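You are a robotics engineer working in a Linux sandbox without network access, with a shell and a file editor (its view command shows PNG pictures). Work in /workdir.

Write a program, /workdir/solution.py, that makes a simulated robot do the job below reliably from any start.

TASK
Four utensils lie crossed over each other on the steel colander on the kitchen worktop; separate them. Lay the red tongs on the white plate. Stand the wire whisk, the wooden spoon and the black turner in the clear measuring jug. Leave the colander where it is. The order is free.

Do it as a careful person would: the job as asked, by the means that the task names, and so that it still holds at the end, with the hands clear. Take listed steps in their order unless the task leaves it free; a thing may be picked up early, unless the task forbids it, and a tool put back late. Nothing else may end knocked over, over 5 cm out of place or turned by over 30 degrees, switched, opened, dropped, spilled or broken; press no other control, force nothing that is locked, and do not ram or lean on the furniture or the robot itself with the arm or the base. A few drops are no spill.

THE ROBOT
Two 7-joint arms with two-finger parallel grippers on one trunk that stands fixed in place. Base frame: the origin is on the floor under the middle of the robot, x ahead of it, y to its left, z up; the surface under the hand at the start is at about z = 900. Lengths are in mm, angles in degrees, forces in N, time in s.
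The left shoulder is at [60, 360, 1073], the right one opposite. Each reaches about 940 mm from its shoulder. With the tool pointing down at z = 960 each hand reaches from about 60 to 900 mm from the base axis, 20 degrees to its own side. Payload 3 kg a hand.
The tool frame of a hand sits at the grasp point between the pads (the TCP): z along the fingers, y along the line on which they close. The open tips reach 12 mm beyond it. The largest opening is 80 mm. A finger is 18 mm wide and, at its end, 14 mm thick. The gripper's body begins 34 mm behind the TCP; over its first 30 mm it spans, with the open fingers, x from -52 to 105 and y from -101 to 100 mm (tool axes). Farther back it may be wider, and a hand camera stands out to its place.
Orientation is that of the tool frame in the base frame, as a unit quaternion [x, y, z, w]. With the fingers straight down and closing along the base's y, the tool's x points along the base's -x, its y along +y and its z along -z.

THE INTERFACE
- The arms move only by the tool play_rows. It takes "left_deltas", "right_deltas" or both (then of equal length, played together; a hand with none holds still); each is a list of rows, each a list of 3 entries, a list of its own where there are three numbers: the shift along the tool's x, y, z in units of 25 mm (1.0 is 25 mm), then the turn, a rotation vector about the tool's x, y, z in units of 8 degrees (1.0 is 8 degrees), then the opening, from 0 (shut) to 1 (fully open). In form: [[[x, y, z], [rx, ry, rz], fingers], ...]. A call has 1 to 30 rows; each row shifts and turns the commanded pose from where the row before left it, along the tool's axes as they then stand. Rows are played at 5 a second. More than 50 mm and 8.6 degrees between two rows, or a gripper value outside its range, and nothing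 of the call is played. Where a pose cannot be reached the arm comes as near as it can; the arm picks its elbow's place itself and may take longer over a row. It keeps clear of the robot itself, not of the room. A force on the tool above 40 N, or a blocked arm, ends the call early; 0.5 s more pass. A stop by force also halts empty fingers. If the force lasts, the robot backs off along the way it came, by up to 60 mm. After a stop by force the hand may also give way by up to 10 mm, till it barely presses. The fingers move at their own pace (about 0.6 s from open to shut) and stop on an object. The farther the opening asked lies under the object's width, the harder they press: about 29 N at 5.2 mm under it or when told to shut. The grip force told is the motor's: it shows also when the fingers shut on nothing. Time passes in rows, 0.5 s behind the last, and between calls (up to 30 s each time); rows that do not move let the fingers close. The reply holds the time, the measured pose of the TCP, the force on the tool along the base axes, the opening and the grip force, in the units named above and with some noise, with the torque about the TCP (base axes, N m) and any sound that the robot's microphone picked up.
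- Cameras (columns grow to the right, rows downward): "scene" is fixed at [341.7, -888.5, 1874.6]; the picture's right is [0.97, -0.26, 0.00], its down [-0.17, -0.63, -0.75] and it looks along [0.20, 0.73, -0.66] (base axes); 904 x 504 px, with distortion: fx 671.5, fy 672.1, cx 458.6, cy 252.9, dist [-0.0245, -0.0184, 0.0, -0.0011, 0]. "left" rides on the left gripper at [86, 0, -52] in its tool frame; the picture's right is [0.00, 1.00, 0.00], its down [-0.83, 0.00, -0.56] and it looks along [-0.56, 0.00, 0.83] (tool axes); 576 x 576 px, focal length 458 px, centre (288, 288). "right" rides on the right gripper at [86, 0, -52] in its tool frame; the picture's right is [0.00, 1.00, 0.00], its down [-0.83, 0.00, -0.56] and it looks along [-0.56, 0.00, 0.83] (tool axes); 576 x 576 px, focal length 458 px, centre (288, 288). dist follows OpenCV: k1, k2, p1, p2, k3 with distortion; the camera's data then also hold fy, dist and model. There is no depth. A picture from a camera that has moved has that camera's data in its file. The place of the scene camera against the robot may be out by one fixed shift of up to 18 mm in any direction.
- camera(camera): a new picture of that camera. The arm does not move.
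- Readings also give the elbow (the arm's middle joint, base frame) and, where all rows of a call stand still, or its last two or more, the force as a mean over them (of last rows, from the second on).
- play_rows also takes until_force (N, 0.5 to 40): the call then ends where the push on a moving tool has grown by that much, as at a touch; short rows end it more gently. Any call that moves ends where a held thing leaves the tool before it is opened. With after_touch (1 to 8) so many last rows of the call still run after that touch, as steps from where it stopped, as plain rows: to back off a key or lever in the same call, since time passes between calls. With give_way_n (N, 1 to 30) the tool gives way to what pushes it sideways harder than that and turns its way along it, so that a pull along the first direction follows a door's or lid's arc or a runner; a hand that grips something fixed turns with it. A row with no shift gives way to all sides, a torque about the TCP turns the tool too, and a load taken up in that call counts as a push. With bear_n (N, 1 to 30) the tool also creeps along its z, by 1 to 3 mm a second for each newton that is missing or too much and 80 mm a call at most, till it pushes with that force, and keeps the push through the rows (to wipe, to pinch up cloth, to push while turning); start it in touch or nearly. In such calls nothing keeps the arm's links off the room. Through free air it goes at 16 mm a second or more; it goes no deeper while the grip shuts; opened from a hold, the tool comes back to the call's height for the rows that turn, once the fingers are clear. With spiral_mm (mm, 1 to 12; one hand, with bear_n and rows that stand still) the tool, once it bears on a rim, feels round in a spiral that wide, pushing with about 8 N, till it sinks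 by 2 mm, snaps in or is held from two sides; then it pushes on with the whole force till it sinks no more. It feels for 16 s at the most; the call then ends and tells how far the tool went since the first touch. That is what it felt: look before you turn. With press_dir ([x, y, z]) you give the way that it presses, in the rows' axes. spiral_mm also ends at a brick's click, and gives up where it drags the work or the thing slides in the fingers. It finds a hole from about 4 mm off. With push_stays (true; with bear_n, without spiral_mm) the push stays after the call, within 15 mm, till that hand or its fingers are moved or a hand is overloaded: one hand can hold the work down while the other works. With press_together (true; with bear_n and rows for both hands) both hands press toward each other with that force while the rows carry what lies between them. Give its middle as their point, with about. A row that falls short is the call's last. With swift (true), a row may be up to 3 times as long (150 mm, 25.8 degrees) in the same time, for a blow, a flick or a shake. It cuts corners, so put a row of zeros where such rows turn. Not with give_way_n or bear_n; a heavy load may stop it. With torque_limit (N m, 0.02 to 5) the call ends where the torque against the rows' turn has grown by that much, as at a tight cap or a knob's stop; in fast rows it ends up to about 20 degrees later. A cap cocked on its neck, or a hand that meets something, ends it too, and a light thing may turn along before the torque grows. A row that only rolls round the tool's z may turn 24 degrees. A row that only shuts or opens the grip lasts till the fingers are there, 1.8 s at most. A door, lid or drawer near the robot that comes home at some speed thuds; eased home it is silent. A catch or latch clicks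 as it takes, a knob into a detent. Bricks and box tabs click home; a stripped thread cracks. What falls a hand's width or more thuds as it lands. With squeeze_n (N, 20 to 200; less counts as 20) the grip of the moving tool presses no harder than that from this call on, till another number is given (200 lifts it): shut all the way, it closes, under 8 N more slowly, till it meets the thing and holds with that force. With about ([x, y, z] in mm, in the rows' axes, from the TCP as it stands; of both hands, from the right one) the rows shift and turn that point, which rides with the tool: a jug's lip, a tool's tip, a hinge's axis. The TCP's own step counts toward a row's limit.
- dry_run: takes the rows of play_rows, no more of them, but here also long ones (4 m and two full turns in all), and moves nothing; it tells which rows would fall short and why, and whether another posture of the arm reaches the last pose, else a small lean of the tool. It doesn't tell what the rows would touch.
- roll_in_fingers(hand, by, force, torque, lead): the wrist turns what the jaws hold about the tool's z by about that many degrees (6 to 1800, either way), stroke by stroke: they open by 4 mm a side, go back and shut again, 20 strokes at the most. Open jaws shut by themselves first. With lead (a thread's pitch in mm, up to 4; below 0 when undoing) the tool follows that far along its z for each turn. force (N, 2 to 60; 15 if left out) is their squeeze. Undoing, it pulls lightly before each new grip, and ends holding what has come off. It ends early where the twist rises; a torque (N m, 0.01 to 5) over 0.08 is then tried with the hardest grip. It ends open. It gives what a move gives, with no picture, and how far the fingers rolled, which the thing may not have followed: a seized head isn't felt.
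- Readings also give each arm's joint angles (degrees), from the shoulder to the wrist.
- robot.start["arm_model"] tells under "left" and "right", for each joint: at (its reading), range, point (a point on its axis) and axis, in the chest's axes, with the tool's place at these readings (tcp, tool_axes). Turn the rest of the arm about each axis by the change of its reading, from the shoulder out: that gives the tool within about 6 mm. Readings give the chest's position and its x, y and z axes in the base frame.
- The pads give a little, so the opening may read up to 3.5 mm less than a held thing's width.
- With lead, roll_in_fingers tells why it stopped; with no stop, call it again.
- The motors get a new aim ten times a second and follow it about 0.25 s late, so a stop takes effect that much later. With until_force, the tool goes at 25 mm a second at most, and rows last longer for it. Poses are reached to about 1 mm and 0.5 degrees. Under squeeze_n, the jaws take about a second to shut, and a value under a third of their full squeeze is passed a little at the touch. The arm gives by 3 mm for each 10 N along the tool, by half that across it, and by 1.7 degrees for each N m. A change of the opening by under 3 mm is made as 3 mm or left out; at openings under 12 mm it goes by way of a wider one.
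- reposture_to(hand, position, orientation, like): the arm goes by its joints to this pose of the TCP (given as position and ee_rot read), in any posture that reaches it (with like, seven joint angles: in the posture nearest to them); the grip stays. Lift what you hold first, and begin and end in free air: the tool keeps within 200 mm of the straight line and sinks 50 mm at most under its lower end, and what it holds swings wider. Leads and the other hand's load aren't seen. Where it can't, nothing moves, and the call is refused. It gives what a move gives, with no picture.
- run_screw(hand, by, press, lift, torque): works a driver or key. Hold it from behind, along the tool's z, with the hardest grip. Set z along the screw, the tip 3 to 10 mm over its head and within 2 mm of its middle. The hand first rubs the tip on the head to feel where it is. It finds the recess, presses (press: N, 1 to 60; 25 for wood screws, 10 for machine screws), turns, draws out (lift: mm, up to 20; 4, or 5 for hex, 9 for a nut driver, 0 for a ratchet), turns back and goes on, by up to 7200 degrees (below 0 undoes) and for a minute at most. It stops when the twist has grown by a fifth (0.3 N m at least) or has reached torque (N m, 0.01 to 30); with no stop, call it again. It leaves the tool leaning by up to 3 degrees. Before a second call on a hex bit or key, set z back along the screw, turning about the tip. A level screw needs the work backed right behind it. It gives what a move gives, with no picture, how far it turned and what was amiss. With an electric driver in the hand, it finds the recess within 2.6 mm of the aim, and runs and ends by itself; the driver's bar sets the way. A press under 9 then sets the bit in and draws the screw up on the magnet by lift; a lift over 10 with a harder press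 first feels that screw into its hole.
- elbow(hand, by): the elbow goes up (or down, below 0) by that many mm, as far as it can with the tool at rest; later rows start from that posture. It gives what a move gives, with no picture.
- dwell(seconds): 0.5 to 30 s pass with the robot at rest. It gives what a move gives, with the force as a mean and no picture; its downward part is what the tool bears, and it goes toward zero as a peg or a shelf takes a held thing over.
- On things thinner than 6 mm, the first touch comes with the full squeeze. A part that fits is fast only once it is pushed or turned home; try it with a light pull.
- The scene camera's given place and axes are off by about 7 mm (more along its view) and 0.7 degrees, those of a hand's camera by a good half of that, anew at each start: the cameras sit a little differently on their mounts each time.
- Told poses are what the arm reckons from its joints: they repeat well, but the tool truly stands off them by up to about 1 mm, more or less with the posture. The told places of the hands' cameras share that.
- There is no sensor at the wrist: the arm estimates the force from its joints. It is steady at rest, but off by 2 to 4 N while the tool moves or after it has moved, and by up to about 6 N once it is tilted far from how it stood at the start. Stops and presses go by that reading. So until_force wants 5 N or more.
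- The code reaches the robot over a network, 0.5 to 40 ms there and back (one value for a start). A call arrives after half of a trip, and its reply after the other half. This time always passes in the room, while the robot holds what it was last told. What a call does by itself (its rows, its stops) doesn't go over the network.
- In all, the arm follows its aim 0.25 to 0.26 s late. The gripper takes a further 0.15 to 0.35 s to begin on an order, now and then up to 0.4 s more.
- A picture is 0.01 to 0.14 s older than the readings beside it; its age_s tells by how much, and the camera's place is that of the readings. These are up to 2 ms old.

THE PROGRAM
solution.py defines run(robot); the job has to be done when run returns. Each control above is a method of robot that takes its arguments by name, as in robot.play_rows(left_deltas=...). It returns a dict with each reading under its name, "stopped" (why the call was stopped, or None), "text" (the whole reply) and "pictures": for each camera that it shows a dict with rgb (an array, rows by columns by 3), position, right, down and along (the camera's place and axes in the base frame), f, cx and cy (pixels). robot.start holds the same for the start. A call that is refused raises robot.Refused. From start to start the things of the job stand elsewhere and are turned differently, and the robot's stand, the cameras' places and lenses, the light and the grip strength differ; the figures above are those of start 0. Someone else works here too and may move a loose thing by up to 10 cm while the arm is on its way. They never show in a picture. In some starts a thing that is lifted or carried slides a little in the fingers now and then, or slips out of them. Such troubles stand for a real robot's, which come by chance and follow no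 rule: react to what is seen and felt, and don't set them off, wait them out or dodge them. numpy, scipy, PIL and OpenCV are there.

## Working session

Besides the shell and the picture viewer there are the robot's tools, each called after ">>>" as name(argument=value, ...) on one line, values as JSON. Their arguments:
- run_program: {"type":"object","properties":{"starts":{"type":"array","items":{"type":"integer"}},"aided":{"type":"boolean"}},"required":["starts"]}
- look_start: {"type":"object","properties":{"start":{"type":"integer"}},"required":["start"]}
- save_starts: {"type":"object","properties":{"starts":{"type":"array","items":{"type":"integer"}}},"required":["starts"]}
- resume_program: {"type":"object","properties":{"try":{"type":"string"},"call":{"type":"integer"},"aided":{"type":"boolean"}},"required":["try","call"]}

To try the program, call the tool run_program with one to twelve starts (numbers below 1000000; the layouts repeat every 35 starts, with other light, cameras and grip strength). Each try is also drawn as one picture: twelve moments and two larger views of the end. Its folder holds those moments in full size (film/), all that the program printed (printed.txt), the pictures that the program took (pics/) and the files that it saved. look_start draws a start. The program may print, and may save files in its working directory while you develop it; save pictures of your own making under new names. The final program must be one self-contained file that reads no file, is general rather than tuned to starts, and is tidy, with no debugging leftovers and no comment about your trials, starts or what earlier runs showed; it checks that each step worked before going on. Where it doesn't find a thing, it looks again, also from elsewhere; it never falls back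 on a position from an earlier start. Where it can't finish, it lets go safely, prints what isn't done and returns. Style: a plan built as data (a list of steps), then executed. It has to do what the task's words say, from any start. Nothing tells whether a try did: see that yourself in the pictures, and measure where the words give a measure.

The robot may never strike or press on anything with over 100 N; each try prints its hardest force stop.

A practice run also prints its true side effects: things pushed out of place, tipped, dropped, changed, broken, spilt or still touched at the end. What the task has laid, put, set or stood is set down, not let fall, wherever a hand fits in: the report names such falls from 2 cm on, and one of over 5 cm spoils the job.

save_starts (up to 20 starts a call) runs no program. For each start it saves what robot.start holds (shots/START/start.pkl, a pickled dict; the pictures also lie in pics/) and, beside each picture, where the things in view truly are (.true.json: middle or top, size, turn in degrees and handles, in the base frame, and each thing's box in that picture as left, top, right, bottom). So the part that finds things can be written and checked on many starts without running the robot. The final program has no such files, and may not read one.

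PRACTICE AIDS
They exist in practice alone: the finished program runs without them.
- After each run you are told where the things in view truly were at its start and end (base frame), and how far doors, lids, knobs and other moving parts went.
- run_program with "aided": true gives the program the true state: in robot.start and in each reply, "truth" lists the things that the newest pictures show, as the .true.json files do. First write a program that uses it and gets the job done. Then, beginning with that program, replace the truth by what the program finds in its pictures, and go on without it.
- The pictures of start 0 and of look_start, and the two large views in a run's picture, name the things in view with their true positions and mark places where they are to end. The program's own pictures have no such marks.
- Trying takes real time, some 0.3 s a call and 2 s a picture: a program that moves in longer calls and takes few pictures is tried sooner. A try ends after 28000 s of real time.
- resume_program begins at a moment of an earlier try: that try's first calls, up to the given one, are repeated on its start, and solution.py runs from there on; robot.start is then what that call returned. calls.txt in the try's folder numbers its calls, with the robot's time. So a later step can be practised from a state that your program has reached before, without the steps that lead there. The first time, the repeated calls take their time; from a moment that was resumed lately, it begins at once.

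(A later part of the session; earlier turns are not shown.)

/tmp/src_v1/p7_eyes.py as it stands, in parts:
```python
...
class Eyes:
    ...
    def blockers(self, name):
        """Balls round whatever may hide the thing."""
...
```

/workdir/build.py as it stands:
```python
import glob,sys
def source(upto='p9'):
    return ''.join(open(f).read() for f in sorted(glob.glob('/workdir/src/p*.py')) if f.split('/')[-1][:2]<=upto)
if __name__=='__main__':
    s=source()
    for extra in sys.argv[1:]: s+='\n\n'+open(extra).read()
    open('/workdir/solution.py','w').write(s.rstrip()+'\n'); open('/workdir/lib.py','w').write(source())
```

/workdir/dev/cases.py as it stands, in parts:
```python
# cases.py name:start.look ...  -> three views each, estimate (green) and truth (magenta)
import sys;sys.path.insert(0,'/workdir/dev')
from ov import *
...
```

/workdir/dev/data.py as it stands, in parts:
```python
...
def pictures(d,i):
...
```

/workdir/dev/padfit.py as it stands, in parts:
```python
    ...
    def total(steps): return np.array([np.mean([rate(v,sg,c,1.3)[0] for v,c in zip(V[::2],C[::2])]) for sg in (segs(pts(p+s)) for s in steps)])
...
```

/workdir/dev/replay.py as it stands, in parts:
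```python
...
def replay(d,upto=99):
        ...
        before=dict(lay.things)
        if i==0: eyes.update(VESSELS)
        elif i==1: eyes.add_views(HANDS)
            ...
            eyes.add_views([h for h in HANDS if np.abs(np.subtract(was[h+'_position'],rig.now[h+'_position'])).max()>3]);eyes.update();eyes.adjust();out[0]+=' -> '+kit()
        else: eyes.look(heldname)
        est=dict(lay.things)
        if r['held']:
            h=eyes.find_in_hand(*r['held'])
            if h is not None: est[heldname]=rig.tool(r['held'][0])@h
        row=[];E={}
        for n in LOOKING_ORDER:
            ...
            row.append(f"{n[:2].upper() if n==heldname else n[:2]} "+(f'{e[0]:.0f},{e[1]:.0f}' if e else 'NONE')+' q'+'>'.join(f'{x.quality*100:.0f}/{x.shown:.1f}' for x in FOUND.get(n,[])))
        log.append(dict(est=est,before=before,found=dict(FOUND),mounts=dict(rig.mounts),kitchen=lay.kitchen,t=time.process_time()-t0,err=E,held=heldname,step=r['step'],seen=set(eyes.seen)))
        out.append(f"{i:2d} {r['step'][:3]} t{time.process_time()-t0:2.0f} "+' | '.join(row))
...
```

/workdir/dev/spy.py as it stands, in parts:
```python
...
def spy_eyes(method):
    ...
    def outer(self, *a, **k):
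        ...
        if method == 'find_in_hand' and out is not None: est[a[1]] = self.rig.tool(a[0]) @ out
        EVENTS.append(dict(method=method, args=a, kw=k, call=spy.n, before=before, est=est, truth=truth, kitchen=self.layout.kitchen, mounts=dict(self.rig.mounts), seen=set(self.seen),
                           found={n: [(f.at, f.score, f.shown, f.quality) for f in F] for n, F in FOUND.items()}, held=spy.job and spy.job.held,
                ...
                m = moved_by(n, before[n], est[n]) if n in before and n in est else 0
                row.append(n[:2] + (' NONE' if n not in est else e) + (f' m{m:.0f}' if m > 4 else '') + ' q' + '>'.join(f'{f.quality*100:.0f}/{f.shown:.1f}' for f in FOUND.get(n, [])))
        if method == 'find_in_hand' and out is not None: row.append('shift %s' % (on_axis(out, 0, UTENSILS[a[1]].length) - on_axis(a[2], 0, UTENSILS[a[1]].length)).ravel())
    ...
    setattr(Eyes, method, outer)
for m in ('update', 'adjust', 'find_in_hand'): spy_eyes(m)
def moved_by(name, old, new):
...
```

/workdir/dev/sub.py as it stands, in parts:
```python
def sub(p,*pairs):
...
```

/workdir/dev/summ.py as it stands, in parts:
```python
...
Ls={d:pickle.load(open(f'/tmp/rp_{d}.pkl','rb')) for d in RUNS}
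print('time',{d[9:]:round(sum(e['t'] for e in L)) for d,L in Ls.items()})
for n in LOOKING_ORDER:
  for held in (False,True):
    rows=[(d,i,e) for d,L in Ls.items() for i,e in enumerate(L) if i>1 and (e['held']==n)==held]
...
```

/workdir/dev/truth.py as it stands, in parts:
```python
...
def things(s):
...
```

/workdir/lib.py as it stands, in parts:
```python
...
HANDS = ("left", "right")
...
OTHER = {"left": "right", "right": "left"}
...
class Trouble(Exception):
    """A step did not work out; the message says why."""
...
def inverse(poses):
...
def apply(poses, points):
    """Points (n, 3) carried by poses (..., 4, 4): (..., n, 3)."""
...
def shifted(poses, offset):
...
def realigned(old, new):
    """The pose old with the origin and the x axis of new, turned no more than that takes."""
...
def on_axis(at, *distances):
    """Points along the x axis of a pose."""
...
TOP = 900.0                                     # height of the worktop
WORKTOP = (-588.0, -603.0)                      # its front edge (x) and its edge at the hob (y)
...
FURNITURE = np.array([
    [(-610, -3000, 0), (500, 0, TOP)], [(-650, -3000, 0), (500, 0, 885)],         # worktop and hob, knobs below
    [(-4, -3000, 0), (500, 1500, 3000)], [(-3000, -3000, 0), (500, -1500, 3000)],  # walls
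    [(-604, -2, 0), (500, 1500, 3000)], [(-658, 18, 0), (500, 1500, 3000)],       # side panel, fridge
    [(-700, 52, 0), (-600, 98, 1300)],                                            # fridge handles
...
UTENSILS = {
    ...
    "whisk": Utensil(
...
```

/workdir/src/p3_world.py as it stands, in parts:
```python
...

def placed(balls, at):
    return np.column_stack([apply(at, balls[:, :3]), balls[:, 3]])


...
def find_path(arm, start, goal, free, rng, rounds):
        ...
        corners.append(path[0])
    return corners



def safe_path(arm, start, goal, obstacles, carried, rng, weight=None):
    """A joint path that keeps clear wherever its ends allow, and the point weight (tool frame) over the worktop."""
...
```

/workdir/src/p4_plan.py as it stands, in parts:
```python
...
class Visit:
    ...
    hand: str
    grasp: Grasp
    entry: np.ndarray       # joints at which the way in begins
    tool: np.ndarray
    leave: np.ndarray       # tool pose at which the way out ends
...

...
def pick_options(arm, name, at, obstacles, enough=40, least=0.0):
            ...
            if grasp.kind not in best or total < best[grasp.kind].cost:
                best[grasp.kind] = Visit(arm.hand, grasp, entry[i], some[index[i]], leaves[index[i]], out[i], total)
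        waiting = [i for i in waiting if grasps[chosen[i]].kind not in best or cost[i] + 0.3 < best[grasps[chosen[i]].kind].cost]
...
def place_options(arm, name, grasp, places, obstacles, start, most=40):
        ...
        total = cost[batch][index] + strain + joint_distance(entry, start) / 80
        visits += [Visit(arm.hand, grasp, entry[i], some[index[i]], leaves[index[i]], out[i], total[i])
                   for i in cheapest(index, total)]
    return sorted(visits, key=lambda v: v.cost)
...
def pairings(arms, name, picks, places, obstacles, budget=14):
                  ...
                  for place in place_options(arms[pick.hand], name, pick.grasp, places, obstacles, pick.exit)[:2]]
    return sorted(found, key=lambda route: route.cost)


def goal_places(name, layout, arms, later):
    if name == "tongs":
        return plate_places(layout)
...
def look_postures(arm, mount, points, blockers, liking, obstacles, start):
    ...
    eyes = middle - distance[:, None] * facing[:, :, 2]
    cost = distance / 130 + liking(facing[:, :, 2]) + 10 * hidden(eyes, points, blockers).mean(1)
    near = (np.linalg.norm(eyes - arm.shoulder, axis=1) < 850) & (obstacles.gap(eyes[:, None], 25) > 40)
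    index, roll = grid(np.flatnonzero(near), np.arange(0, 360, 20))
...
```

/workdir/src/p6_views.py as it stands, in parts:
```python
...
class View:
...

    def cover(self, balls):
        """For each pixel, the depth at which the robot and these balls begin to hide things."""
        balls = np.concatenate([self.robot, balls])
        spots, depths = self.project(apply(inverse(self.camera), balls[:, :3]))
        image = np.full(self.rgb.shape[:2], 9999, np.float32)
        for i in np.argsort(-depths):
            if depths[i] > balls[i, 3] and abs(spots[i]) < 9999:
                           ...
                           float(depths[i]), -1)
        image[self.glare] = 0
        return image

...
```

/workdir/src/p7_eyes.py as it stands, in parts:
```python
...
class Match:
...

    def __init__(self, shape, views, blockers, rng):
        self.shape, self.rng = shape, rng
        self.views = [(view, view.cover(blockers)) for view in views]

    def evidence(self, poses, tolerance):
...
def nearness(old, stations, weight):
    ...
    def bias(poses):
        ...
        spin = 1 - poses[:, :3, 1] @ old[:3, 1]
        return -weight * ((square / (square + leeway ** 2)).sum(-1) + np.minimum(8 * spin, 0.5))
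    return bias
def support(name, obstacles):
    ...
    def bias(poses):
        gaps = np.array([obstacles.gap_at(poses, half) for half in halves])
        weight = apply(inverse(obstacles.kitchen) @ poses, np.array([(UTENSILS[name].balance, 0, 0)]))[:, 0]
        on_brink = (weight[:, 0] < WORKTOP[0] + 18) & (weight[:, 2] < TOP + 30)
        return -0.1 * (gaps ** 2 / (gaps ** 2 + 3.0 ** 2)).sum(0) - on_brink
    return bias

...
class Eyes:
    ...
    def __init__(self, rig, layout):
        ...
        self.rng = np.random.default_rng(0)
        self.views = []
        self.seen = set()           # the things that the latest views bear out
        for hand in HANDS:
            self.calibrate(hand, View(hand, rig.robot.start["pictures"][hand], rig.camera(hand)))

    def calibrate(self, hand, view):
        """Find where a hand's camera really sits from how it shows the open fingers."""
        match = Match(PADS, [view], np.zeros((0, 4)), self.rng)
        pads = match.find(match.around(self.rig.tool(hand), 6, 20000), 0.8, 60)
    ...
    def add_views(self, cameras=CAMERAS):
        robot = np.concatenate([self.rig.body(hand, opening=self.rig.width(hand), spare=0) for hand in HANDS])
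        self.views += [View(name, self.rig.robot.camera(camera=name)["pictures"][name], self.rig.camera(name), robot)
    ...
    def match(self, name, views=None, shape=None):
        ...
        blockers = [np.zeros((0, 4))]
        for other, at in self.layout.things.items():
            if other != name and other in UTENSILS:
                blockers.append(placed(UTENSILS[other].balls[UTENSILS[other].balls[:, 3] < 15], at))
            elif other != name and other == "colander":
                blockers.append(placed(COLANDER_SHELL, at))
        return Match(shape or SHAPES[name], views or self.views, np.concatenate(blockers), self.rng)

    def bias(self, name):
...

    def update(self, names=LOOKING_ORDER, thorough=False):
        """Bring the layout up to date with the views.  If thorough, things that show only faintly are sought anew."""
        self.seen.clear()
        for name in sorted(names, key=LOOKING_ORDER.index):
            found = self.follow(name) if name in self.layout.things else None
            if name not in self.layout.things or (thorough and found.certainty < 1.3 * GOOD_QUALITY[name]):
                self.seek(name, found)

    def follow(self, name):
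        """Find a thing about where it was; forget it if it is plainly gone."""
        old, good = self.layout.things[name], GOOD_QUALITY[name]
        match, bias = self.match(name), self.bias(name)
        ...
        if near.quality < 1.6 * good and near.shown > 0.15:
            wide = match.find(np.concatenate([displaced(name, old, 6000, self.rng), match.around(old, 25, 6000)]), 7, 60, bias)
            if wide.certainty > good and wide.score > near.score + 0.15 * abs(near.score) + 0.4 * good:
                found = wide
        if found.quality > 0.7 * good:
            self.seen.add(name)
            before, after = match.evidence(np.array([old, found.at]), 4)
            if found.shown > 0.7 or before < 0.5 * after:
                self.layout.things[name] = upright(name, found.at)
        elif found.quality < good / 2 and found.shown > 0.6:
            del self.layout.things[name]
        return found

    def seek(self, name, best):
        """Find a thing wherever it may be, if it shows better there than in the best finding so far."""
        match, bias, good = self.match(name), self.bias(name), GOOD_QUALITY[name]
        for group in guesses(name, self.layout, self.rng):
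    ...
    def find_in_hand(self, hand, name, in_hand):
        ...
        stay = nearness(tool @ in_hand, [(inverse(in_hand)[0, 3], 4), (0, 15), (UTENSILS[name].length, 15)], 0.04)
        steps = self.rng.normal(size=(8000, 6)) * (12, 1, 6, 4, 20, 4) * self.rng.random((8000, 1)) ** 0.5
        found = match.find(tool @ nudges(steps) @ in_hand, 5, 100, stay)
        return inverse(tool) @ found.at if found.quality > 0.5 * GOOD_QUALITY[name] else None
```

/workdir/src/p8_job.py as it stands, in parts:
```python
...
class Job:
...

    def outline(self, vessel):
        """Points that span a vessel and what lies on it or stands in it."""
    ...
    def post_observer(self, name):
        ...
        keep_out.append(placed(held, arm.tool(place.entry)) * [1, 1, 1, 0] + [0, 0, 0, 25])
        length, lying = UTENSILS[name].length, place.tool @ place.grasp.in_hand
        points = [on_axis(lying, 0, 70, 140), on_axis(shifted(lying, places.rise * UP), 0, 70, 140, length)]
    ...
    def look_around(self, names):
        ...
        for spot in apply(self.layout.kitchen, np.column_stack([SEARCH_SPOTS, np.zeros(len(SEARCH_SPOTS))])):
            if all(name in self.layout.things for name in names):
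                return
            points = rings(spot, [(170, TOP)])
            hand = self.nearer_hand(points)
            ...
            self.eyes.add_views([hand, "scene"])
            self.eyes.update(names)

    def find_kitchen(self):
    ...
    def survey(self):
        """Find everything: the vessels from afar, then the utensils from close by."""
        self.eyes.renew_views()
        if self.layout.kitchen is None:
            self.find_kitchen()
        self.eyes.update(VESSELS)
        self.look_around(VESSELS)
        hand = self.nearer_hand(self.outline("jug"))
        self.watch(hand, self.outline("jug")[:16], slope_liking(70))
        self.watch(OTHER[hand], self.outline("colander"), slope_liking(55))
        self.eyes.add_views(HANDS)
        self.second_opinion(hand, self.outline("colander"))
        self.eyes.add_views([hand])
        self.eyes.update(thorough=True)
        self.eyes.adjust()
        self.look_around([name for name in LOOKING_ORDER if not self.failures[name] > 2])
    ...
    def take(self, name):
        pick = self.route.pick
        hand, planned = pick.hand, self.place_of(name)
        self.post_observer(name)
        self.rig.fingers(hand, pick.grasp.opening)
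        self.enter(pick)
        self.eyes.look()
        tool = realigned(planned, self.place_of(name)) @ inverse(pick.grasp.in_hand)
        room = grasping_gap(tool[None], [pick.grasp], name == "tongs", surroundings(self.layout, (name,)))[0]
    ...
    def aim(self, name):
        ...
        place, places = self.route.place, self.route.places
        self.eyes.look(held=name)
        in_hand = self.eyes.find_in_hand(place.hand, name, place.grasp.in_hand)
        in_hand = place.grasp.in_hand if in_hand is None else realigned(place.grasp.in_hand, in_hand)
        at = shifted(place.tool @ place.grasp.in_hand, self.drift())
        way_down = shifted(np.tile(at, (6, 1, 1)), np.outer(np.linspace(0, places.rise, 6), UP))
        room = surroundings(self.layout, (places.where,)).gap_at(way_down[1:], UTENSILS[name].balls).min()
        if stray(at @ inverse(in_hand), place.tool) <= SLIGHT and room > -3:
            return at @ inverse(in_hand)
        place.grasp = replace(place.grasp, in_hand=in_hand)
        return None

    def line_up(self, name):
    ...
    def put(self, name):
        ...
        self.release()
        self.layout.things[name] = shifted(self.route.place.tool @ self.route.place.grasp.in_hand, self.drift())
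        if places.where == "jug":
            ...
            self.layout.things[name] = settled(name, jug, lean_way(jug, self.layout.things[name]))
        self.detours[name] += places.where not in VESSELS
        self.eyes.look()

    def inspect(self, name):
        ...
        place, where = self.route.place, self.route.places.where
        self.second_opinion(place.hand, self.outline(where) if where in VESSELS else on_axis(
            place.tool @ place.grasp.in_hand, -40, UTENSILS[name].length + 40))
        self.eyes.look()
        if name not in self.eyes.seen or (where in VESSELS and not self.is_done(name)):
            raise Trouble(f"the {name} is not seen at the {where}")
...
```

```bash
cd /workdir && cp -r src /tmp/src_v2 && cat > /tmp/e1.py <<'EOF'
import sys; sys.path.insert(0,'/workdir/dev')
from sub import sub
sub('src/p3_world.py',
('''def placed(balls, at):''',
'''def free_sight(kitchen, eyes, sights):
    """At what multiple of each sight (..., 3) from its eye the furniture begins."""
    local = inverse(kitchen)
    eyes, sights = eyes @ local[:3, :3].T + local[:3, 3], sights @ local[:3, :3].T + 1e-9
    sides = (FURNITURE + [[15], [-15]] - eyes[..., None, None, :]) / sights[..., None, None, :]
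    near, far = sides.min(-2).max(-1), sides.max(-2).min(-1)
    return np.where((near > 0) & (near < far), near, 9999).min(-1)


def placed(balls, at):'''),
('''    return corners



def safe_path''','''    return corners


def safe_path'''))
sub('src/p4_plan.py',
('''    cost = distance / 130 + liking(facing[:, :, 2]) + 10 * hidden(eyes, points, blockers).mean(1)
''','''    unseen = hidden(eyes, points, blockers) | (free_sight(obstacles.kitchen, eyes[:, None], points - eyes[:, None]) < 1)
    cost = distance / 130 + liking(facing[:, :, 2]) + 10 * unseen.mean(1)
'''),
('''route: route.cost)



# ------''','''route: route.cost)


# ------'''))
sub('src/p6_views.py',
('''    def cover(self, balls):
        """For each pixel, the depth at which the robot and these balls begin to hide things."""
        balls = np.concatenate([self.robot, balls])
        spots, depths = self.project(apply(inverse(self.camera), balls[:, :3]))
        image = np.full(self.rgb.shape[:2], 9999, np.float32)
''','''    def cover(self, balls, kitchen):
        """For each pixel, the depth at which the furniture, the robot and these balls begin to hide things."""
        balls = np.concatenate([self.robot, balls])
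        spots, depths = self.project(apply(inverse(self.camera), balls[:, :3]))
        image = np.full(self.rgb.shape[:2], 9999, np.float32)
'''),
('''        image[self.glare] = 0
''','''        if kitchen is not None:
            rows, columns = np.mgrid[4:image.shape[0]:8, 4:image.shape[1]:8]
            sights = np.dstack([columns - self.centre.real, rows - self.centre.imag, 0 * rows + self.focal]) / self.focal
            depths = free_sight(kitchen, self.camera[:3, 3], sights @ self.camera[:3, :3].T).astype(np.float32)
            image = np.minimum(image, cv2.resize(depths, image.shape[::-1], interpolation=cv2.INTER_LINEAR))
        image[self.glare] = 0
'''))
sub('src/p7_eyes.py',
('''    def __init__(self, shape, views, blockers, rng):
        self.shape, self.rng = shape, rng
        self.views = [(view, view.cover(blockers)) for view in views]
''','''    def __init__(self, shape, views, rng, blockers=np.zeros((0, 4)), kitchen=None):
        self.shape, self.rng = shape, rng
        self.views = [(view, view.cover(blockers, kitchen)) for view in views]
'''),
('''        return -0.1 * (gaps ** 2 / (gaps ** 2 + 3.0 ** 2)).sum(0) - on_brink
''','''        return -sum(weight * gaps ** 2 / (gaps ** 2 + size ** 2) for weight, size in ((0.08, 3), (0.15, 18))).sum(0) - on_brink
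'''),
('''        weight = apply(inverse(obstacles.kitchen) @ poses, np.array([(UTENSILS[name].balance, 0, 0)]))[:, 0]
        on_brink = (weight[:, 0] < WORKTOP[0] + 18) & (weight[:, 2] < TOP + 30)
''','''        middle = apply(inverse(obstacles.kitchen) @ poses, np.array([(UTENSILS[name].balance, 0, 0)]))[:, 0]
        on_brink = (middle[:, 0] < WORKTOP[0] + 18) & (middle[:, 2] < TOP + 30)
'''),
('''        self.seen = set()           # the things that the latest views bear out
''','''        self.seen = set()           # the things that the latest views bear out
        self.missed = set()         # those that they would show, but do not
        self.carried = {}           # the pose of a utensil that is in a hand
'''),
('''Match(PADS, [view], np.zeros((0, 4)), self.rng)''','''Match(PADS, [view], self.rng)'''),
('''opening=self.rig.width(hand), spare=0)''','''opening=self.rig.width(hand), spare=0)'''),
('''        self.views = []
        self.add_views()
''','''        self.views, self.carried = [], {}
        self.seen.clear()
        self.missed.clear()
        self.add_views()
'''),
('''        for other, at in self.layout.things.items():
            if other != name and other in UTENSILS:
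                blockers.append(placed(UTENSILS[other].balls[UTENSILS[other].balls[:, 3] < 15], at))
''','''        for other, at in {**self.layout.things, **self.carried}.items():
            if other != name and other in UTENSILS:
                blockers.append(placed(UTENSILS[other].balls, at))
'''),
('''        return Match(shape or SHAPES[name], views or self.views, np.concatenate(blockers), self.rng)
''','''        return Match(shape or SHAPES[name], views or self.views, self.rng, np.concatenate(blockers),
                     None if name == "kitchen" else self.layout.kitchen)
'''),
('''    def update(self, names=LOOKING_ORDER, thorough=False):
        """Bring the layout up to date with the views.  If thorough, things that show only faintly are sought anew."""
        self.seen.clear()
        for name in sorted(names, key=LOOKING_ORDER.index):
            found = self.follow(name) if name in self.layout.things else None
            if name not in self.layout.things or (thorough and found.certainty < 1.3 * GOOD_QUALITY[name]):
                self.seek(name, found)

    def follow(self, name):
        """Find a thing about where it was; forget it if it is plainly gone."""
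''','''    def update(self, names=LOOKING_ORDER):
        """Go over these things anew: forget what is plainly gone, and seek what is unknown or shows only faintly."""
        for name in sorted(names, key=LOOKING_ORDER.index):
            found = self.follow(name) if name in self.layout.things else None
            if name in self.missed:
                del self.layout.things[name]
            if found is None or found.certainty < 1.3 * GOOD_QUALITY[name]:
                self.seek(name, found)

    def follow(self, name):
        """Find a thing about where it was."""
'''),
('''            wide = match.find(np.concatenate([displaced(name, old, 6000, self.rng), match.around(old, 25, 6000)]), 7, 60, bias)
''','''            poses = [displaced(name, old, 6000, self.rng), match.around(old, 25, 6000)]
            if name in UTENSILS and old[2, 0] > 0.5 and "jug" in self.layout.things:
                poses.append(leaning(name, self.layout.things["jug"][:3, 3], JUG_WALL, JUG_FOOT - 6, 8000, self.rng))
            wide = match.find(np.concatenate(poses), 7, 60, bias)
'''),
('''        if found.quality > 0.7 * good:
            self.seen.add(name)
''','''        self.seen.discard(name)
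        self.missed.discard(name)
        if found.quality > 0.7 * good:
            self.seen.add(name)
'''),
('''            del self.layout.things[name]
        return found
''','''            self.missed.add(name)
        return found
'''),
('''            self.seen.add(name)

    def look(self, held=None):
        self.renew_views()
        self.update([name for name in LOOKING_ORDER if name != held])

    def find_in_hand(self, hand, name, in_hand):
        """The pose of a held utensil in the tool frame, or None if the views do not show it there."""
''','''            self.seen.add(name)
            self.missed.discard(name)

    def follow_all(self):
        for name in LOOKING_ORDER:
            if name in self.layout.things:
                self.follow(name)

    def find_in_hand(self, hand, name, in_hand):
        """The pose of a held utensil in the tool frame: as the views show it, else as it was."""
'''),
('''(12, 1, 6, 4, 20, 4) * self.rng.random((8000, 1)) ** 0.5''','''(12, 1, 6, 5, 28, 5) * self.rng.random((12000, 1)) ** 0.7'''),
('''size=(8000, 6)) *''','''size=(12000, 6)) *'''),
('''        return inverse(tool) @ found.at if found.quality > 0.5 * GOOD_QUALITY[name] else None
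''','''        if found.quality > 0.5 * GOOD_QUALITY[name]:
            in_hand = realigned(in_hand, inverse(tool) @ found.at)
        self.carried = {name: tool @ in_hand}
        return in_hand
'''))
EOF
python3 /tmp/e1.py && tail -c 600 src/p7_eyes.py
```

```text
as."""
        match, tool = self.match(name, shape=SHUT_TONGS if name == "tongs" else None), self.rig.tool(hand)
        stay = nearness(tool @ in_hand, [(inverse(in_hand)[0, 3], 4), (0, 15), (UTENSILS[name].length, 15)], 0.04)
        steps = self.rng.normal(size=(12000, 6)) * (12, 1, 6, 5, 28, 5) * self.rng.random((12000, 1)) ** 0.7
        found = match.find(tool @ nudges(steps) @ in_hand, 5, 100, stay)
        if found.quality > 0.5 * GOOD_QUALITY[name]:
            in_hand = realigned(in_hand, inverse(tool) @ found.at)
        self.carried = {name: tool @ in_hand}
        return in_hand
```

```bash
cd /workdir && cat > /tmp/e2.py <<'EOF'
import sys; sys.path.insert(0,'/workdir/dev')
from sub import sub
sub('src/p8_job.py',
('''    def outline(self, vessel):''','''    def look(self, *needed):
        """Follow all things in new pictures.  Those needed must not have gone from where they were."""
        self.eyes.renew_views()
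        if self.held:
            place = self.route.place
            place.grasp = replace(place.grasp, in_hand=self.eyes.find_in_hand(place.hand, self.held, place.grasp.in_hand))
        self.eyes.follow_all()
        for name in self.eyes.missed.intersection(needed):
            raise Trouble(f"the {name} is no longer where it was")

    def outline(self, vessel):'''),
('''            if all(name in self.layout.things for name in names):
                return
''','''            missing = [name for name in names if name not in self.layout.things]
            if not missing:
                return
'''),
('''            self.eyes.update(names)
''','''            self.eyes.update(missing)
'''),
('''        hand = self.nearer_hand(self.outline("jug"))
        self.watch(hand, self.outline("jug")[:16], slope_liking(70))
        self.watch(OTHER[hand], self.outline("colander"), slope_liking(55))
        self.eyes.add_views(HANDS)
        self.second_opinion(hand, self.outline("colander"))
        self.eyes.add_views([hand])
        self.eyes.update(thorough=True)
''','''        jug, colander = self.outline("jug"), self.outline("colander")
        hand = self.nearer_hand(jug)
        if any(goal == "jug" and self.is_done(name) for name, goal in GOALS.items()):
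            self.watch(hand, jug, slope_liking(55))
            self.second_opinion(OTHER[hand], jug)
            self.eyes.add_views([OTHER[hand]])
        else:
            self.watch(hand, jug[:16], slope_liking(70))
        self.watch(OTHER[hand], colander, slope_liking(55))
        self.eyes.add_views(HANDS)
        self.second_opinion(hand, colander)
        self.eyes.add_views([hand])
        self.eyes.update()
'''),
('''        self.eyes.look()
        tool = realigned''','''        self.look(name)
        tool = realigned'''),
('''        self.eyes.look(held=name)
        in_hand = self.eyes.find_in_hand(place.hand, name, place.grasp.in_hand)
        in_hand = place.grasp.in_hand if in_hand is None else realigned(place.grasp.in_hand, in_hand)
        at = shifted(place.tool @ place.grasp.in_hand, self.drift())
''','''        self.look(places.where)
        at = shifted(place.at, self.drift())
'''),
('''        if stray(at @ inverse(in_hand), place.tool) <= SLIGHT and room > -3:
            return at @ inverse(in_hand)
        place.grasp = replace(place.grasp, in_hand=in_hand)
        return None
''','''        tool = at @ inverse(place.grasp.in_hand)
        return tool if stray(tool, place.tool) <= SLIGHT and room > -3 else None
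'''),
('''UTENSILS[name].length, place.tool @ place.grasp.in_hand''','''UTENSILS[name].length, place.at'''),
('''shifted(self.route.place.tool @ self.route.place.grasp.in_hand, self.drift())''','''shifted(self.route.place.at, self.drift())'''),
('''        self.detours[name] += places.where not in VESSELS
        self.eyes.look()
''','''        self.detours[name] += places.where not in VESSELS
        self.look()
'''),
('''        self.second_opinion(place.hand, self.outline(where) if where in VESSELS else on_axis(
            place.tool @ place.grasp.in_hand, -40, UTENSILS[name].length + 40))
        self.eyes.look()
''','''        points = self.outline(where) if where in VESSELS else on_axis(place.at, -40, UTENSILS[name].length + 40)
        self.second_opinion(place.hand, points)
        self.look(*GOALS)
'''),
)
sub('src/p4_plan.py',
('''    grasp: Grasp
    entry: np.ndarray ''','''    grasp: Grasp
    at: np.ndarray          # the utensil's pose
    entry: np.ndarray '''),
('''Visit(arm.hand, grasp, entry[i], some[index[i]], leaves[index[i]], out[i], total)''','''Visit(arm.hand, grasp, at, entry[i], some[index[i]], leaves[index[i]], out[i], total)'''),
('''Visit(arm.hand, grasp, entry[i], some[index[i]], leaves[index[i]], out[i], total[i])
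                   for''','''Visit(arm.hand, grasp, places.poses[chosen[batch[index[i]]]], entry[i], some[index[i]], leaves[index[i]],
                         out[i], total[i]) for'''))
sub('src/p8_job.py',
('''        hand, planned = pick.hand, self.place_of(name)
''','''        hand = pick.hand
'''),
('''realigned(planned, self.place_of(name))''','''realigned(pick.at, self.place_of(name))'''))
sub('dev/replay.py',
('''        if i==0: eyes.update(VESSELS)''','''        if i==0: eyes.update(VESSELS)'''),
('''        else: eyes.look(heldname)
        est=dict(lay.things)
        if r['held']:
            h=eyes.find_in_hand(*r['held'])
            if h is not None: est[heldname]=rig.tool(r['held'][0])@h
''','''        else:
            eyes.renew_views()
            if r['held']: eyes.find_in_hand(*r['held'])
            eyes.follow_all()
        est={**lay.things,**eyes.carried}
'''),
('''seen=set(eyes.seen)))''','''seen=set(eyes.seen),missed=set(eyes.missed)))'''))
sub('dev/summ.py',
('''for n in LOOKING_ORDER:
  for held''','''print('missed',[f"{d[9:]}.{i}{e['step'][0]}:{n}" for d,L in Ls.items() for i,e in enumerate(L) for n in e['missed']])
for n in LOOKING_ORDER:
  for held'''))
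sub('dev/spy.py',
('''for m in ('update', 'adjust', 'find_in_hand')''','''for m in ('update', 'adjust', 'follow_all', 'find_in_hand')'''),
('''seen=set(self.seen),''','''seen=set(self.seen), missed=set(self.missed),'''),
('''row.append(n[:2] + (''','''row.append(n[:2] + ('!' if n in self.missed else '' if n in self.seen or method == 'find_in_hand' else '?') + ('''))
EOF
python3 /tmp/e2.py && python3 build.py dev/spy.py && export OMP_NUM_THREADS=1 OPENBLAS_NUM_THREADS=1 && time python3 dev/replay.py 5 53 2 && cut -c1-260 /tmp/rp_007_start53.txt /tmp/rp_*start2.txt
```

```text
007_start53 kitchen [ 0.7 -6.5] -0.6 tilt [ 0.2 -0.2 -0.3] [-0.5 -0.4 -0.9] q0.52 -> kitchen [-0.6 -2.6] -0.2 tilt [-0.1 -0.3 -0.5] [-0.1 -0.3 -0.5]
 0 sur t 5 co 6,-1 q22/1.4 | pl 4,0 q74/1.0 | ju 3,1 q33/2.1 | sp NONE q | tu NONE q | to NONE q | wh NONE q
 1 sur t 0 co 6,-1 q | pl 4,0 q | ju 3,1 q | sp NONE q | tu NONE q | to NONE q | wh NONE q
 2 sur t40 co 2,2 q22/3.5>22/3.5 | pl 4,0 q53/1.7>57/1.7 | ju 1,1 q34/3.7 | sp 2,3 q44/3.5>29/3.6 | tu 5,10 q23/3.3>6/3.2 | to 3,4 q42/3.4>6/3.0 | wh 4,16 q48/3.4>26/3.2
 3 tak t 4 co 2,2 q38/0.9 | pl 5,0 q56/1.0>58/1.0 | ju 2,1 q39/1.0 | sp 1,2 q43/0.8 | tu 3,6 q45/1.3 | to 4,4 q55/1.6 | wh 5,16 q58/1.8
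 4 aim t 3 co 2,1 q42/1.1 | pl 3,0 q62/1.6 | ju 2,1 q39/1.0 | sp 2,4 q53/1.1 | tu 4,4 q59/1.2 | TO 8,36 q7/1.2 | wh 7,21 q52/1.5
006_start2 kitchen [ 1.  -1.9] -0.1 tilt [ 0.1 -0.4 -0. ] [-0.1  0.3  0.4] q0.53 -> kitchen [ 0.6 -0.4] -0.0 tilt [ 0.2 -0.2  0.1] [0.1 0.1 0.4]
 0 sur t 5 co 4,-5 q22/1.6 | pl 3,0 q80/1.7 | ju 0,199 q30/1.6 | sp NONE q | tu NONE q | to NONE q | wh NONE q
 1 sur t 0 co 4,-5 q | pl 3,0 q | ju 0,199 q | sp NONE q | tu NONE q | to NONE q | wh NONE q
 2 sur t37 co 1,-1 q30/3.9 | pl 2,0 q81/2.0 | ju 2,-0 q27/2.6 | sp 7,7 q34/3.9>30/3.9 | tu 2,6 q22/3.6>3/3.5 | to 4,3 q40/3.6>-4/2.9 | wh 8,20 q46/3.4>13/3.4
 3 tak t 3 co 1,-1 q48/0.6 | pl 2,0 q88/1.2 | ju 3,215 q34/1.0 | sp 7,7 q63/0.7 | tu 2,4 q54/1.1 | to 4,2 q47/1.4 | wh 7,28 q45/0.9
 4 aim t 4 co 1,0 q60/1.0 | pl 0,0 q82/1.2 | ju 3,0 q35/1.4 | sp 3,4 q48/1.2 | tu 3,5 q55/1.3 | TO 8,38 q47/1.1 | wh 5,20 q46/1.5
real	0m55.112s
user	1m43.824s
sys	0m1.887s
```

```bash
cd /workdir && sed -i 's/np.minimum(8 \* spin, 0.5)/np.minimum(8 * spin, 1.2)/' src/p7_eyes.py && python3 build.py dev/spy.py && python3 -m pyflakes solution.py 2>/dev/null | head
```

```text
(no output)
```

>>> run_program(starts=[0,3,5], aided=true)

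```text
start 0: the program ran to its end; ended at 439 s after 231 calls; force stops 0; side effects: none; picture: runs/008_start0/film.png
truly, at the start (base frame, mm): tongs middle [831.0, -48.0, 1048.0], turned 81.0 degrees; dinner plate middle [580.0, 245.0, 912.0], turned -90.0 degrees; whisk middle [706.0, -33.0, 1048.0], turned 100.0 degrees; measuring jug middle [524.0, -165.0, 972.0], turned -90.0 degrees; wooden spoon middle [815.0, 9.0, 1032.0], turned 170.0 degrees; turner middle [800.0, -78.0, 1032.0], turned 170.0 degrees; colander middle [807.0, -39.0, 962.0], turned 170.0 degrees; microwave door middle [722.0, 136.0, 1542.0], turned to 0.0 degrees (shut 0.0, open 100.0); microwave timer dial middle [694.0, -89.0, 1500.0], turned to 0.0 degrees (shut 0.0, open 300.0)
truly, at the end (base frame, mm): tongs middle [567.0, 237.0, 936.0], turned 151.0 degrees; dinner plate middle [580.0, 245.0, 912.0], turned -90.0 degrees; whisk middle [549.0, -166.0, 1029.0], turned -5.0 degrees; measuring jug middle [523.0, -165.0, 972.0], turned -90.0 degrees; wooden spoon middle [481.0, -138.0, 1034.0], turned 135.0 degrees; turner middle [581.0, -148.0, 1040.0], turned -14.0 degrees; colander middle [807.0, -39.0, 962.0], turned 170.0 degrees; microwave timer dial middle [694.0, -89.0, 1500.0], turned to 0.0 degrees (shut 0.0, open 300.0); microwave door middle [722.0, 136.0, 1542.0], turned to 0.0 degrees (shut 0.0, open 100.0)
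truly, parts that move: microwave door turns from 0 (shut) to 100 (open) degrees: 0 at the start, 0 to 0 on the way, 0 at the end; microwave timer dial turns from 0 (shut) to 300 (open) degrees: 0 at the start, 0 to 0 on the way, 0 at the end; front left hob knob turns from 0 (shut) to 240 (open) degrees: 0 at the start, 0 to 0 on the way, 0 at the end; back left hob knob turns from 0 (shut) to 240 (open) degrees: 0 at the start, 0 to 0 on the way, 0 at the end; top kitchen drawer slides from 0 (shut) to 410 (open) mm: 0 at the start, 0 to 0 on the way, 0 at the end; hood light switch turns from -7 (shut) to 7 (open) degrees: 7 at the start, 7 to 7 on the way, 7 at the end; middle kitchen drawer slides from 0 (shut) to 410 (open) mm: 0 at the start, 0 to 0 on the way, 0 at the end; hood fan slider slides from 0 (shut) to 60 (open) mm: 0 at the start, 0 to 0 on the way, 0 at the end
Trouble in take: the spoon slipped out of the fingers.
All four utensils are in place.

start 3: the program ran to its end; ended at 470 s after 258 calls; force stops 0; side effects: none; picture: runs/008_start3/film.png
truly, at the start (base frame, mm): tongs middle [839.0, -112.0, 1048.0], turned -99.0 degrees; dinner plate middle [663.0, 173.0, 912.0], turned -170.0 degrees; whisk middle [951.0, -131.0, 1044.0], turned -87.0 degrees; measuring jug middle [624.0, -265.0, 972.0], turned -90.0 degrees; wooden spoon middle [856.0, -169.0, 1032.0], turned -9.0 degrees; turner middle [870.0, -81.0, 1032.0], turned -9.0 degrees; colander middle [863.0, -120.0, 962.0], turned -9.0 degrees; microwave timer dial middle [794.0, -189.0, 1500.0], turned to 0.0 degrees (shut 0.0, open 300.0); microwave door middle [822.0, 36.0, 1542.0], turned to 0.0 degrees (shut 0.0, open 100.0)
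truly, at the end (base frame, mm): tongs middle [662.0, 156.0, 936.0], turned -151.0 degrees; dinner plate middle [663.0, 172.0, 912.0], turned -170.0 degrees; whisk middle [627.0, -280.0, 1032.0], turned -49.0 degrees; measuring jug middle [623.0, -265.0, 972.0], turned -90.0 degrees; wooden spoon middle [664.0, -261.0, 1033.0], turned -42.0 degrees; turner middle [575.0, -218.0, 1047.0], turned 117.0 degrees; colander middle [863.0, -120.0, 962.0], turned -9.0 degrees; front left hob knob middle [523.0, -385.0, 815.0], turned to 0.0 degrees (shut 0.0, open 240.0); back left hob knob middle [523.0, -440.0, 815.0], turned to 0.0 degrees (shut 0.0, open 240.0); oven function knob middle [522.0, -508.0, 818.0], turned to 0.0 degrees (shut 0.0, open 120.0); hood fan slider middle [825.0, -630.0, 1390.0], slid to 0.0 (shut 0.0, open 60.0)
truly, parts that move: microwave timer dial turns from 0 (shut) to 300 (open) degrees: 0 at the start, 0 to 0 on the way, 0 at the end; microwave door turns from 0 (shut) to 100 (open) degrees: 0 at the start, 0 to 0 on the way, 0 at the end; front left hob knob turns from 0 (shut) to 240 (open) degrees: 0 at the start, 0 to 0 on the way, 0 at the end; back left hob knob turns from 0 (shut) to 240 (open) degrees: 0 at the start, 0 to 0 on the way, 0 at the end; oven function knob turns from 0 (shut) to 120 (open) degrees: 0 at the start, 0 to 0 on the way, 0 at the end; top kitchen drawer slides from 0 (shut) to 410 (open) mm: 0 at the start, 0 to 0 on the way, 0 at the end; middle kitchen drawer slides from 0 (shut) to 410 (open) mm: 0 at the start, 0 to 0 on the way, 0 at the end; hood light switch turns from -7 (shut) to 7 (open) degrees: 7 at the start, 7 to 7 on the way, 7 at the end
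Planning anew: the turner was laid down for a new grasp.
All four utensils are in place.

start 5: the program ran to its end; ended at 341 s after 183 calls; force stops 0; side effects: none; picture: runs/008_start5/film.png
truly, at the start (base frame, mm): tongs middle [834.0, -136.0, 1048.0], turned -175.0 degrees; dinner plate middle [758.0, 169.0, 912.0], turned -151.0 degrees; whisk middle [843.0, -249.0, 1044.0], turned -164.0 degrees; measuring jug middle [607.0, -259.0, 972.0], turned 167.0 degrees; wooden spoon middle [783.0, -166.0, 1032.0], turned -85.0 degrees; turner middle [871.0, -158.0, 1032.0], turned -85.0 degrees; colander middle [832.0, -161.0, 962.0], turned -85.0 degrees; microwave timer dial middle [794.0, -189.0, 1500.0], turned to 0.0 degrees (shut 0.0, open 300.0); microwave door middle [822.0, 36.0, 1542.0], turned to 0.0 degrees (shut 0.0, open 100.0)
truly, at the end (base frame, mm): tongs middle [754.0, 150.0, 939.0], turned -150.0 degrees; dinner plate middle [758.0, 169.0, 912.0], turned -151.0 degrees; whisk middle [634.0, -290.0, 1029.0], turned -43.0 degrees; measuring jug middle [607.0, -259.0, 972.0], turned 167.0 degrees; wooden spoon middle [621.0, -220.0, 1031.0], turned 111.0 degrees; turner middle [587.0, -221.0, 1045.0], turned 105.0 degrees; colander middle [832.0, -161.0, 962.0], turned -85.0 degrees; hood light switch middle [825.0, -380.0, 1395.0], turned to 7.0 degrees (shut -7.0, open 7.0); front left hob knob middle [523.0, -385.0, 815.0], turned to 0.0 degrees (shut 0.0, open 240.0); back left hob knob middle [523.0, -440.0, 815.0], turned to 0.0 degrees (shut 0.0, open 240.0); microwave door middle [822.0, 36.0, 1542.0], turned to 0.0 degrees (shut 0.0, open 100.0); oven function knob middle [522.0, -508.0, 818.0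], turned to 0.0 degrees (shut 0.0, open 120.0); hood fan slider middle [825.0, -630.0, 1390.0], slid to 0.0 (shut 0.0, open 60.0)
truly, parts that move: microwave timer dial turns from 0 (shut) to 300 (open) degrees: 0 at the start, 0 to 0 on the way, 0 at the end; microwave door turns from 0 (shut) to 100 (open) degrees: 0 at the start, 0 to 0 on the way, 0 at the end; front left hob knob turns from 0 (shut) to 240 (open) degrees: 0 at the start, 0 to 0 on the way, 0 at the end; back left hob knob turns from 0 (shut) to 240 (open) degrees: 0 at the start, 0 to 0 on the way, 0 at the end; oven function knob turns from 0 (shut) to 120 (open) degrees: 0 at the start, 0 to 0 on the way, 0 at the end; top kitchen drawer slides from 0 (shut) to 410 (open) mm: 0 at the start, 0 to 0 on the way, 0 at the end; hood fan slider slides from 0 (shut) to 60 (open) mm: 0 at the start, 0 to 0 on the way, 0 at the end; hood light switch turns from -7 (shut) to 7 (open) degrees: 7 at the start, 7 to 7 on the way, 7 at the end
All four utensils are in place.
```

```bash
cd /workdir && cut -c1-230 runs/008_start0/log.txt | grep -v 'moved' | head -90; tail -1 runs/008_start3/log.txt runs/008_start5/log.txt 2>/dev/null
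```

```text
#0 t0 survey
    E0 upd v3 t5 co e4,-37 q24/1.3|pl e3,0 q87/1.2|ju e2,164 q48/1.0
    E1 upd v6 t25 co e1,-0 m5 q29/3.4|pl e3,0 q87/1.3|ju e0,-0 q40/2.3|sp e3,2 q44/3.0>21/3.0|tu e2,2 q24/3.8>1/3.9|to e4,4 q51/3.4>8/3.4|wh e4,20 q56/3.5>13/3.3
    E2 adj v6 t19 co e1,-0 q|pl e1,0 q|ju e1,-0 q|sp e2,1 q|tu e3,2 q|to e4,4 q|wh e4,18 m4 q
#14 t23 choose_route tongs
  route r175p30r-10:1.0 plate 1.3 cpu 4
#14 t23 take tongs
    E3 fol v3 t3 co e1,2 q58/0.8|pl e1,0 q91/1.1|ju e2,2 q36/1.2|sp e2,2 q61/0.8|tu e4,2 q34/0.9|to e5,3 q56/1.2|wh e7,17 m12 q46/1.1
  #35 t86 inhand tongs [-49.  12. -27. -20.   2. -11.] w 10.9
  width 10.9 of 46.75
#36 t87 put tongs
    E4 fin v3 t1 to e8,28 q26/1.2|shift [-2. -4.  1. -1.  3. -0.]
    E5 fol v3 t2 co e1,2 q49/0.4|pl e1,0 q82/1.4|ju e3,1 q38/1.2|sp e8,8 q51/0.5|tu e3,1 q39/0.6|wh e8,21 q46/1.1
    E6 fin v3 t1 to e5,29 q24/1.3|shift [-0.  1.  0. -0. -0.  0.]
    E7 fol v3 t2 co e1,2 q50/0.4|pl e1,0 q77/1.5|ju e4,2 q38/1.2|sp e8,8 q52/0.5|tu e3,1 q39/0.6|wh e8,21 q46/1.0
    E8 fol v3 t2 co e1,2 q47/0.4|pl e1,0 q83/1.3|ju e4,2 q39/1.2|sp e8,8 q50/0.5|tu e3,1 q39/0.6|to e4,8 m9 q51/1.8|wh e8,20 q45/1.0
#53 t110 inspect tongs
    E9 fol v3 t3 co e1,2 q48/0.5|pl e1,0 q87/1.9|ju e4,2 q38/1.1|sp e8,8 q48/0.4|tu e3,1 q53/0.4|to e4,10 q59/2.1|wh e8,20 q56/0.6
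#61 t119 choose_route whisk
  route l190p0r-20:0.5 jug 2.1 cpu 10
#61 t119 take whisk
    E10 fol v3 t3 co e1,3 q44/0.9|pl e1,0 q43/0.7>47/0.7|ju e1,2 q49/1.0|sp e5,3 m8 q64/1.3|tu e6,3 q45/1.3|to e4,8 q39/0.9|wh e8,21 q42/1.9
  #79 t161 inhand whisk [-128.   -0.    7.  -47.    6.   10.] w 41.0
  width 41.0 of 44
#80 t163 put whisk
    E11 fin v3 t1 wh e5,20 q56/1.7|shift [ 1. -0.  1.  1.  0. 12.]
    E12 fol v3 t2 co e1,2 q47/1.0|pl e1,0 q50/0.5>52/0.5|ju e1,3 q47/1.0|sp e4,4 q66/1.2|tu e4,5 q48/1.8|to e4,8 q28/0.6
    E13 fin v3 t1 wh e4,16 q46/1.7|shift [ 0. -2. -2.  0.  1.  3.]
    E14 fol v3 t3 co e2,1 q48/0.9|pl e1,0 q50/0.4>47/0.4|ju e1,-0 q49/0.9|sp e4,4 q64/0.9|tu e4,5 q51/1.8|to e4,8 q33/0.4
#92 t181 choose_place whisk
  route l190p0r-20:0.5 jug 1.9 cpu 6
    E15 fin v3 t1 wh e3,16 q58/1.3|shift [-0. -0.  2. -0. -0. -2.]
    E16 fol v3 t3 co e2,0 q46/1.1|pl e1,0 q47/0.1|ju e0,-0 q23/1.2>26/1.3|sp e3,4 q67/1.2|tu e4,6 q50/1.8|to? e4,8 q0/0.0
    E17 fin v3 t1 wh e3,19 q49/1.2|shift [-1. -1.  1. -1. -2. -2.]
    E18 fol v3 t4 co e2,1 q47/0.9|pl e1,0 q51/0.2>44/0.2|ju e1,-0 q26/1.0>37/0.9|sp e3,4 q65/0.7|tu e4,7 q52/1.7|to e4,8 q25/0.1
    E19 fol v3 t4 co e2,-1 q53/1.0|pl e1,0 q71/0.6|ju e0,1 q30/1.2|sp e3,4 q62/0.8|tu e4,6 q52/1.4|to e4,8 q55/0.6|wh e8,20 m25 q27/1.7>28/1.7
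#112 t213 inspect whisk
    E20 fol v3 t4 co e2,-2 q52/0.8|pl e1,0 q73/0.6|ju e3,2 q35/1.9|sp e3,3 q61/0.8|tu e4,4 q58/1.1|to e4,8 q50/0.6|wh e15,20 m11 q19/2.0>20/2.0
#118 t222 choose_route spoon
  route l181p-30r0:0.3 jug 3.6 cpu 6
#118 t222 take spoon
    E21 fol v3 t5 co e0,3 q54/1.1|pl e1,0 q33/0.7>33/0.7|ju e1,0 q36/0.9|sp e3,2 q66/1.5|tu e4,5 q49/1.5|to? e4,8 q3/0.6>9/0.5|wh e10,18 m5 q34/1.0>34/1.0
  #130 t252 inhand spoon [78.  1. 46. 27.  0. 15.] w 10.5
  #131 STOPPED stopped in row 6 (left hand): the held thing left the tool; the commanded pose is now the measured one
  #131 t254 inhand spoon [ 34.  -5. 134. -17.  -7. 103.] w 0.0
  TROUBLE the spoon slipped out of the fingers
  width 0.0 of 12
#131 t254 survey
    E22 upd v3 t2 co e1,2 q47/1.4|pl e3,0 q68/0.8>72/0.8|ju e1,0 q37/1.0
    E23 upd v7 t39 co e0,-1 q51/3.3|pl e3,0 q73/2.3|ju e1,1 q35/2.5|sp e3,4 q71/3.8>52/3.9|tu e1,1 q50/4.3|to e4,9 q56/2.3|wh e10,18 q34/2.5>32/2.5>21/4.0>32/2.5>10/3.0>9/2.9>15/3.7>13/3.8
    E24 adj v7 t18 co e1,-1 q|pl e3,0 q|ju e2,1 q|sp e2,3 q|tu e2,2 q|to e4,9 q|wh e11,19 q
#149 t273 choose_route turner
  route l201p-30r0:0.5 jug 3.0 cpu 7
#149 t273 take turner
    E25 fol v3 t6 co e1,-2 q52/0.9|pl? e3,0 q2/0.4>12/0.4|ju e2,1 q42/0.6|sp e1,4 q63/0.9|tu e2,3 q36/1.3|to? e4,9 q-0/0.5>25/0.1|wh e12,19 q27/0.7>31/0.7
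  #163 t325 inhand turner [123.   1.  76.  30.   0.  25.] w 8.7
  #164 t327 inhand turner [118.   1.  84.  29.   0.  27.] w 8.7
  width 8.7 of 9.5
#164 t327 put turner
  #167 t332 inhand turner [113.  -0.  92.  28.  -0.  31.] w 8.7
    E26 fin v3 t1 tu e3,8 q47/1.4|shift [-12.  -0.  23.  11.   2. -11.]
    E27 fol v3 t3 co e1,1 q61/1.1|pl e3,0 q74/0.5|ju e2,1 q34/0.6|sp e1,5 q59/1.1|to e4,9 q48/0.6|wh e13,18 q28/0.8>31/0.8
#174 t341 choose_place turner
  route l201p-30r0:0.5 jug 2.6 cpu 6
    E28 fin v3 t1 tu e6,6 q51/1.4|shift [ 6.  2.  1.  2. -1.  6.]
    E29 fol v3 t3 co e1,1 q64/1.0|pl e3,0 q67/0.4|ju e3,2 q33/1.1|sp e2,5 q61/1.1|to e4,9 q57/0.5|wh e11,18 q28/1.5>32/1.4
    E30 fin v3 t1 tu e9,7 q51/1.6|shift [ 2.  2.  1.  1. -2.  2.]
    E31 fol v3 t3 co e2,1 q62/1.0|pl e3,0 q49/0.1|ju e3,2 q35/1.1|sp e2,5 q63/1.0|to e4,9 q22/0.1|wh e9,18 m4 q33/1.6>37/1.5
    E32 fol v3 t5 co e2,1 q49/1.0|pl e3,0 q35/0.1|ju e1,1 q41/1.5|sp e2,6 q63/0.9|tu e2,3 m134 q-20/1.6>55/1.3|to? e4,9 q-9/0.1|wh e2,14 m11 q42/2.0>42/2.0
#191 t370 inspect turner
    E33 fol v3 t3 co e2,1 q59/1.4|pl e3,0 q75/0.7|ju e2,1 q42/1.9|sp e2,5 q59/1.2|tu e2,3 q57/1.7|to e6,10 q53/0.8|wh e4,17 m5 q45/2.4
#196 t380 choose_route spoon
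  route l258p-10r10:3.1 jug 2.6 cpu 4
#196 t380 take spoon
    E34 fol v3 t4 co e2,1 q53/1.8|pl e3,0 q63/0.3|ju e1,2 q37/1.0|sp e3,3 q59/1.6|tu e2,3 q55/0.6|to e6,10 q45/0.5|wh e3,16 q36/1.1>37/1.1
  #206 t401 inhand spoon [-165.    1.   31. -108.   -0.   19.] w 46.9
  width 46.4 of 48
#207 t403 put spoon
  #209 t408 inhand spoon [-165.    5.   32. -107.    3.   21.] w 46.2
    E35 fin v3 t1 sp e3,4 q55/1.4|shift [-1.  6.  0. -0. -1.  4.]
    E36 fol v3 t3 co e2,1 q57/1.0|pl e3,0 q72/0.5|ju e1,2 q36/1.0|tu e2,3 q58/0.6|to e6,10 q46/0.5|wh e3,15 q37/1.1>37/1.1
    E37 fin v3 t1 sp e8,6 q59/1.5|shift [-1.  2. -4.  0. -0.  1.]
    E38 fol v3 t3 co e2,1 q60/0.9|pl e3,0 q64/0.5|ju e2,2 q35/1.1|tu e2,3 q49/0.6|to e6,10 q45/0.4|wh e2,15 q33/1.1>33/1.0
    E39 fol v3 t5 co e2,1 q60/0.9|pl e3,0 q67/0.3|ju e2,0 q33/1.4|sp e2,4 m101 q3/1.6>30/1.4|tu e1,0 q50/0.5|to e6,10 q40/0.2|wh e10,18 m24 q40/1.3>18/1.8
#226 t430 inspect spoon
    E40 fol v3 t3 co e2,1 q59/1.4|pl e3,0 q72/0.5|ju e0,1 q35/1.8|sp e2,3 q38/1.6|tu e3,2 q45/1.4|to e6,10 q47/0.5|wh e6,19 m7 q42/2.0
real 1629 cpu 272
```

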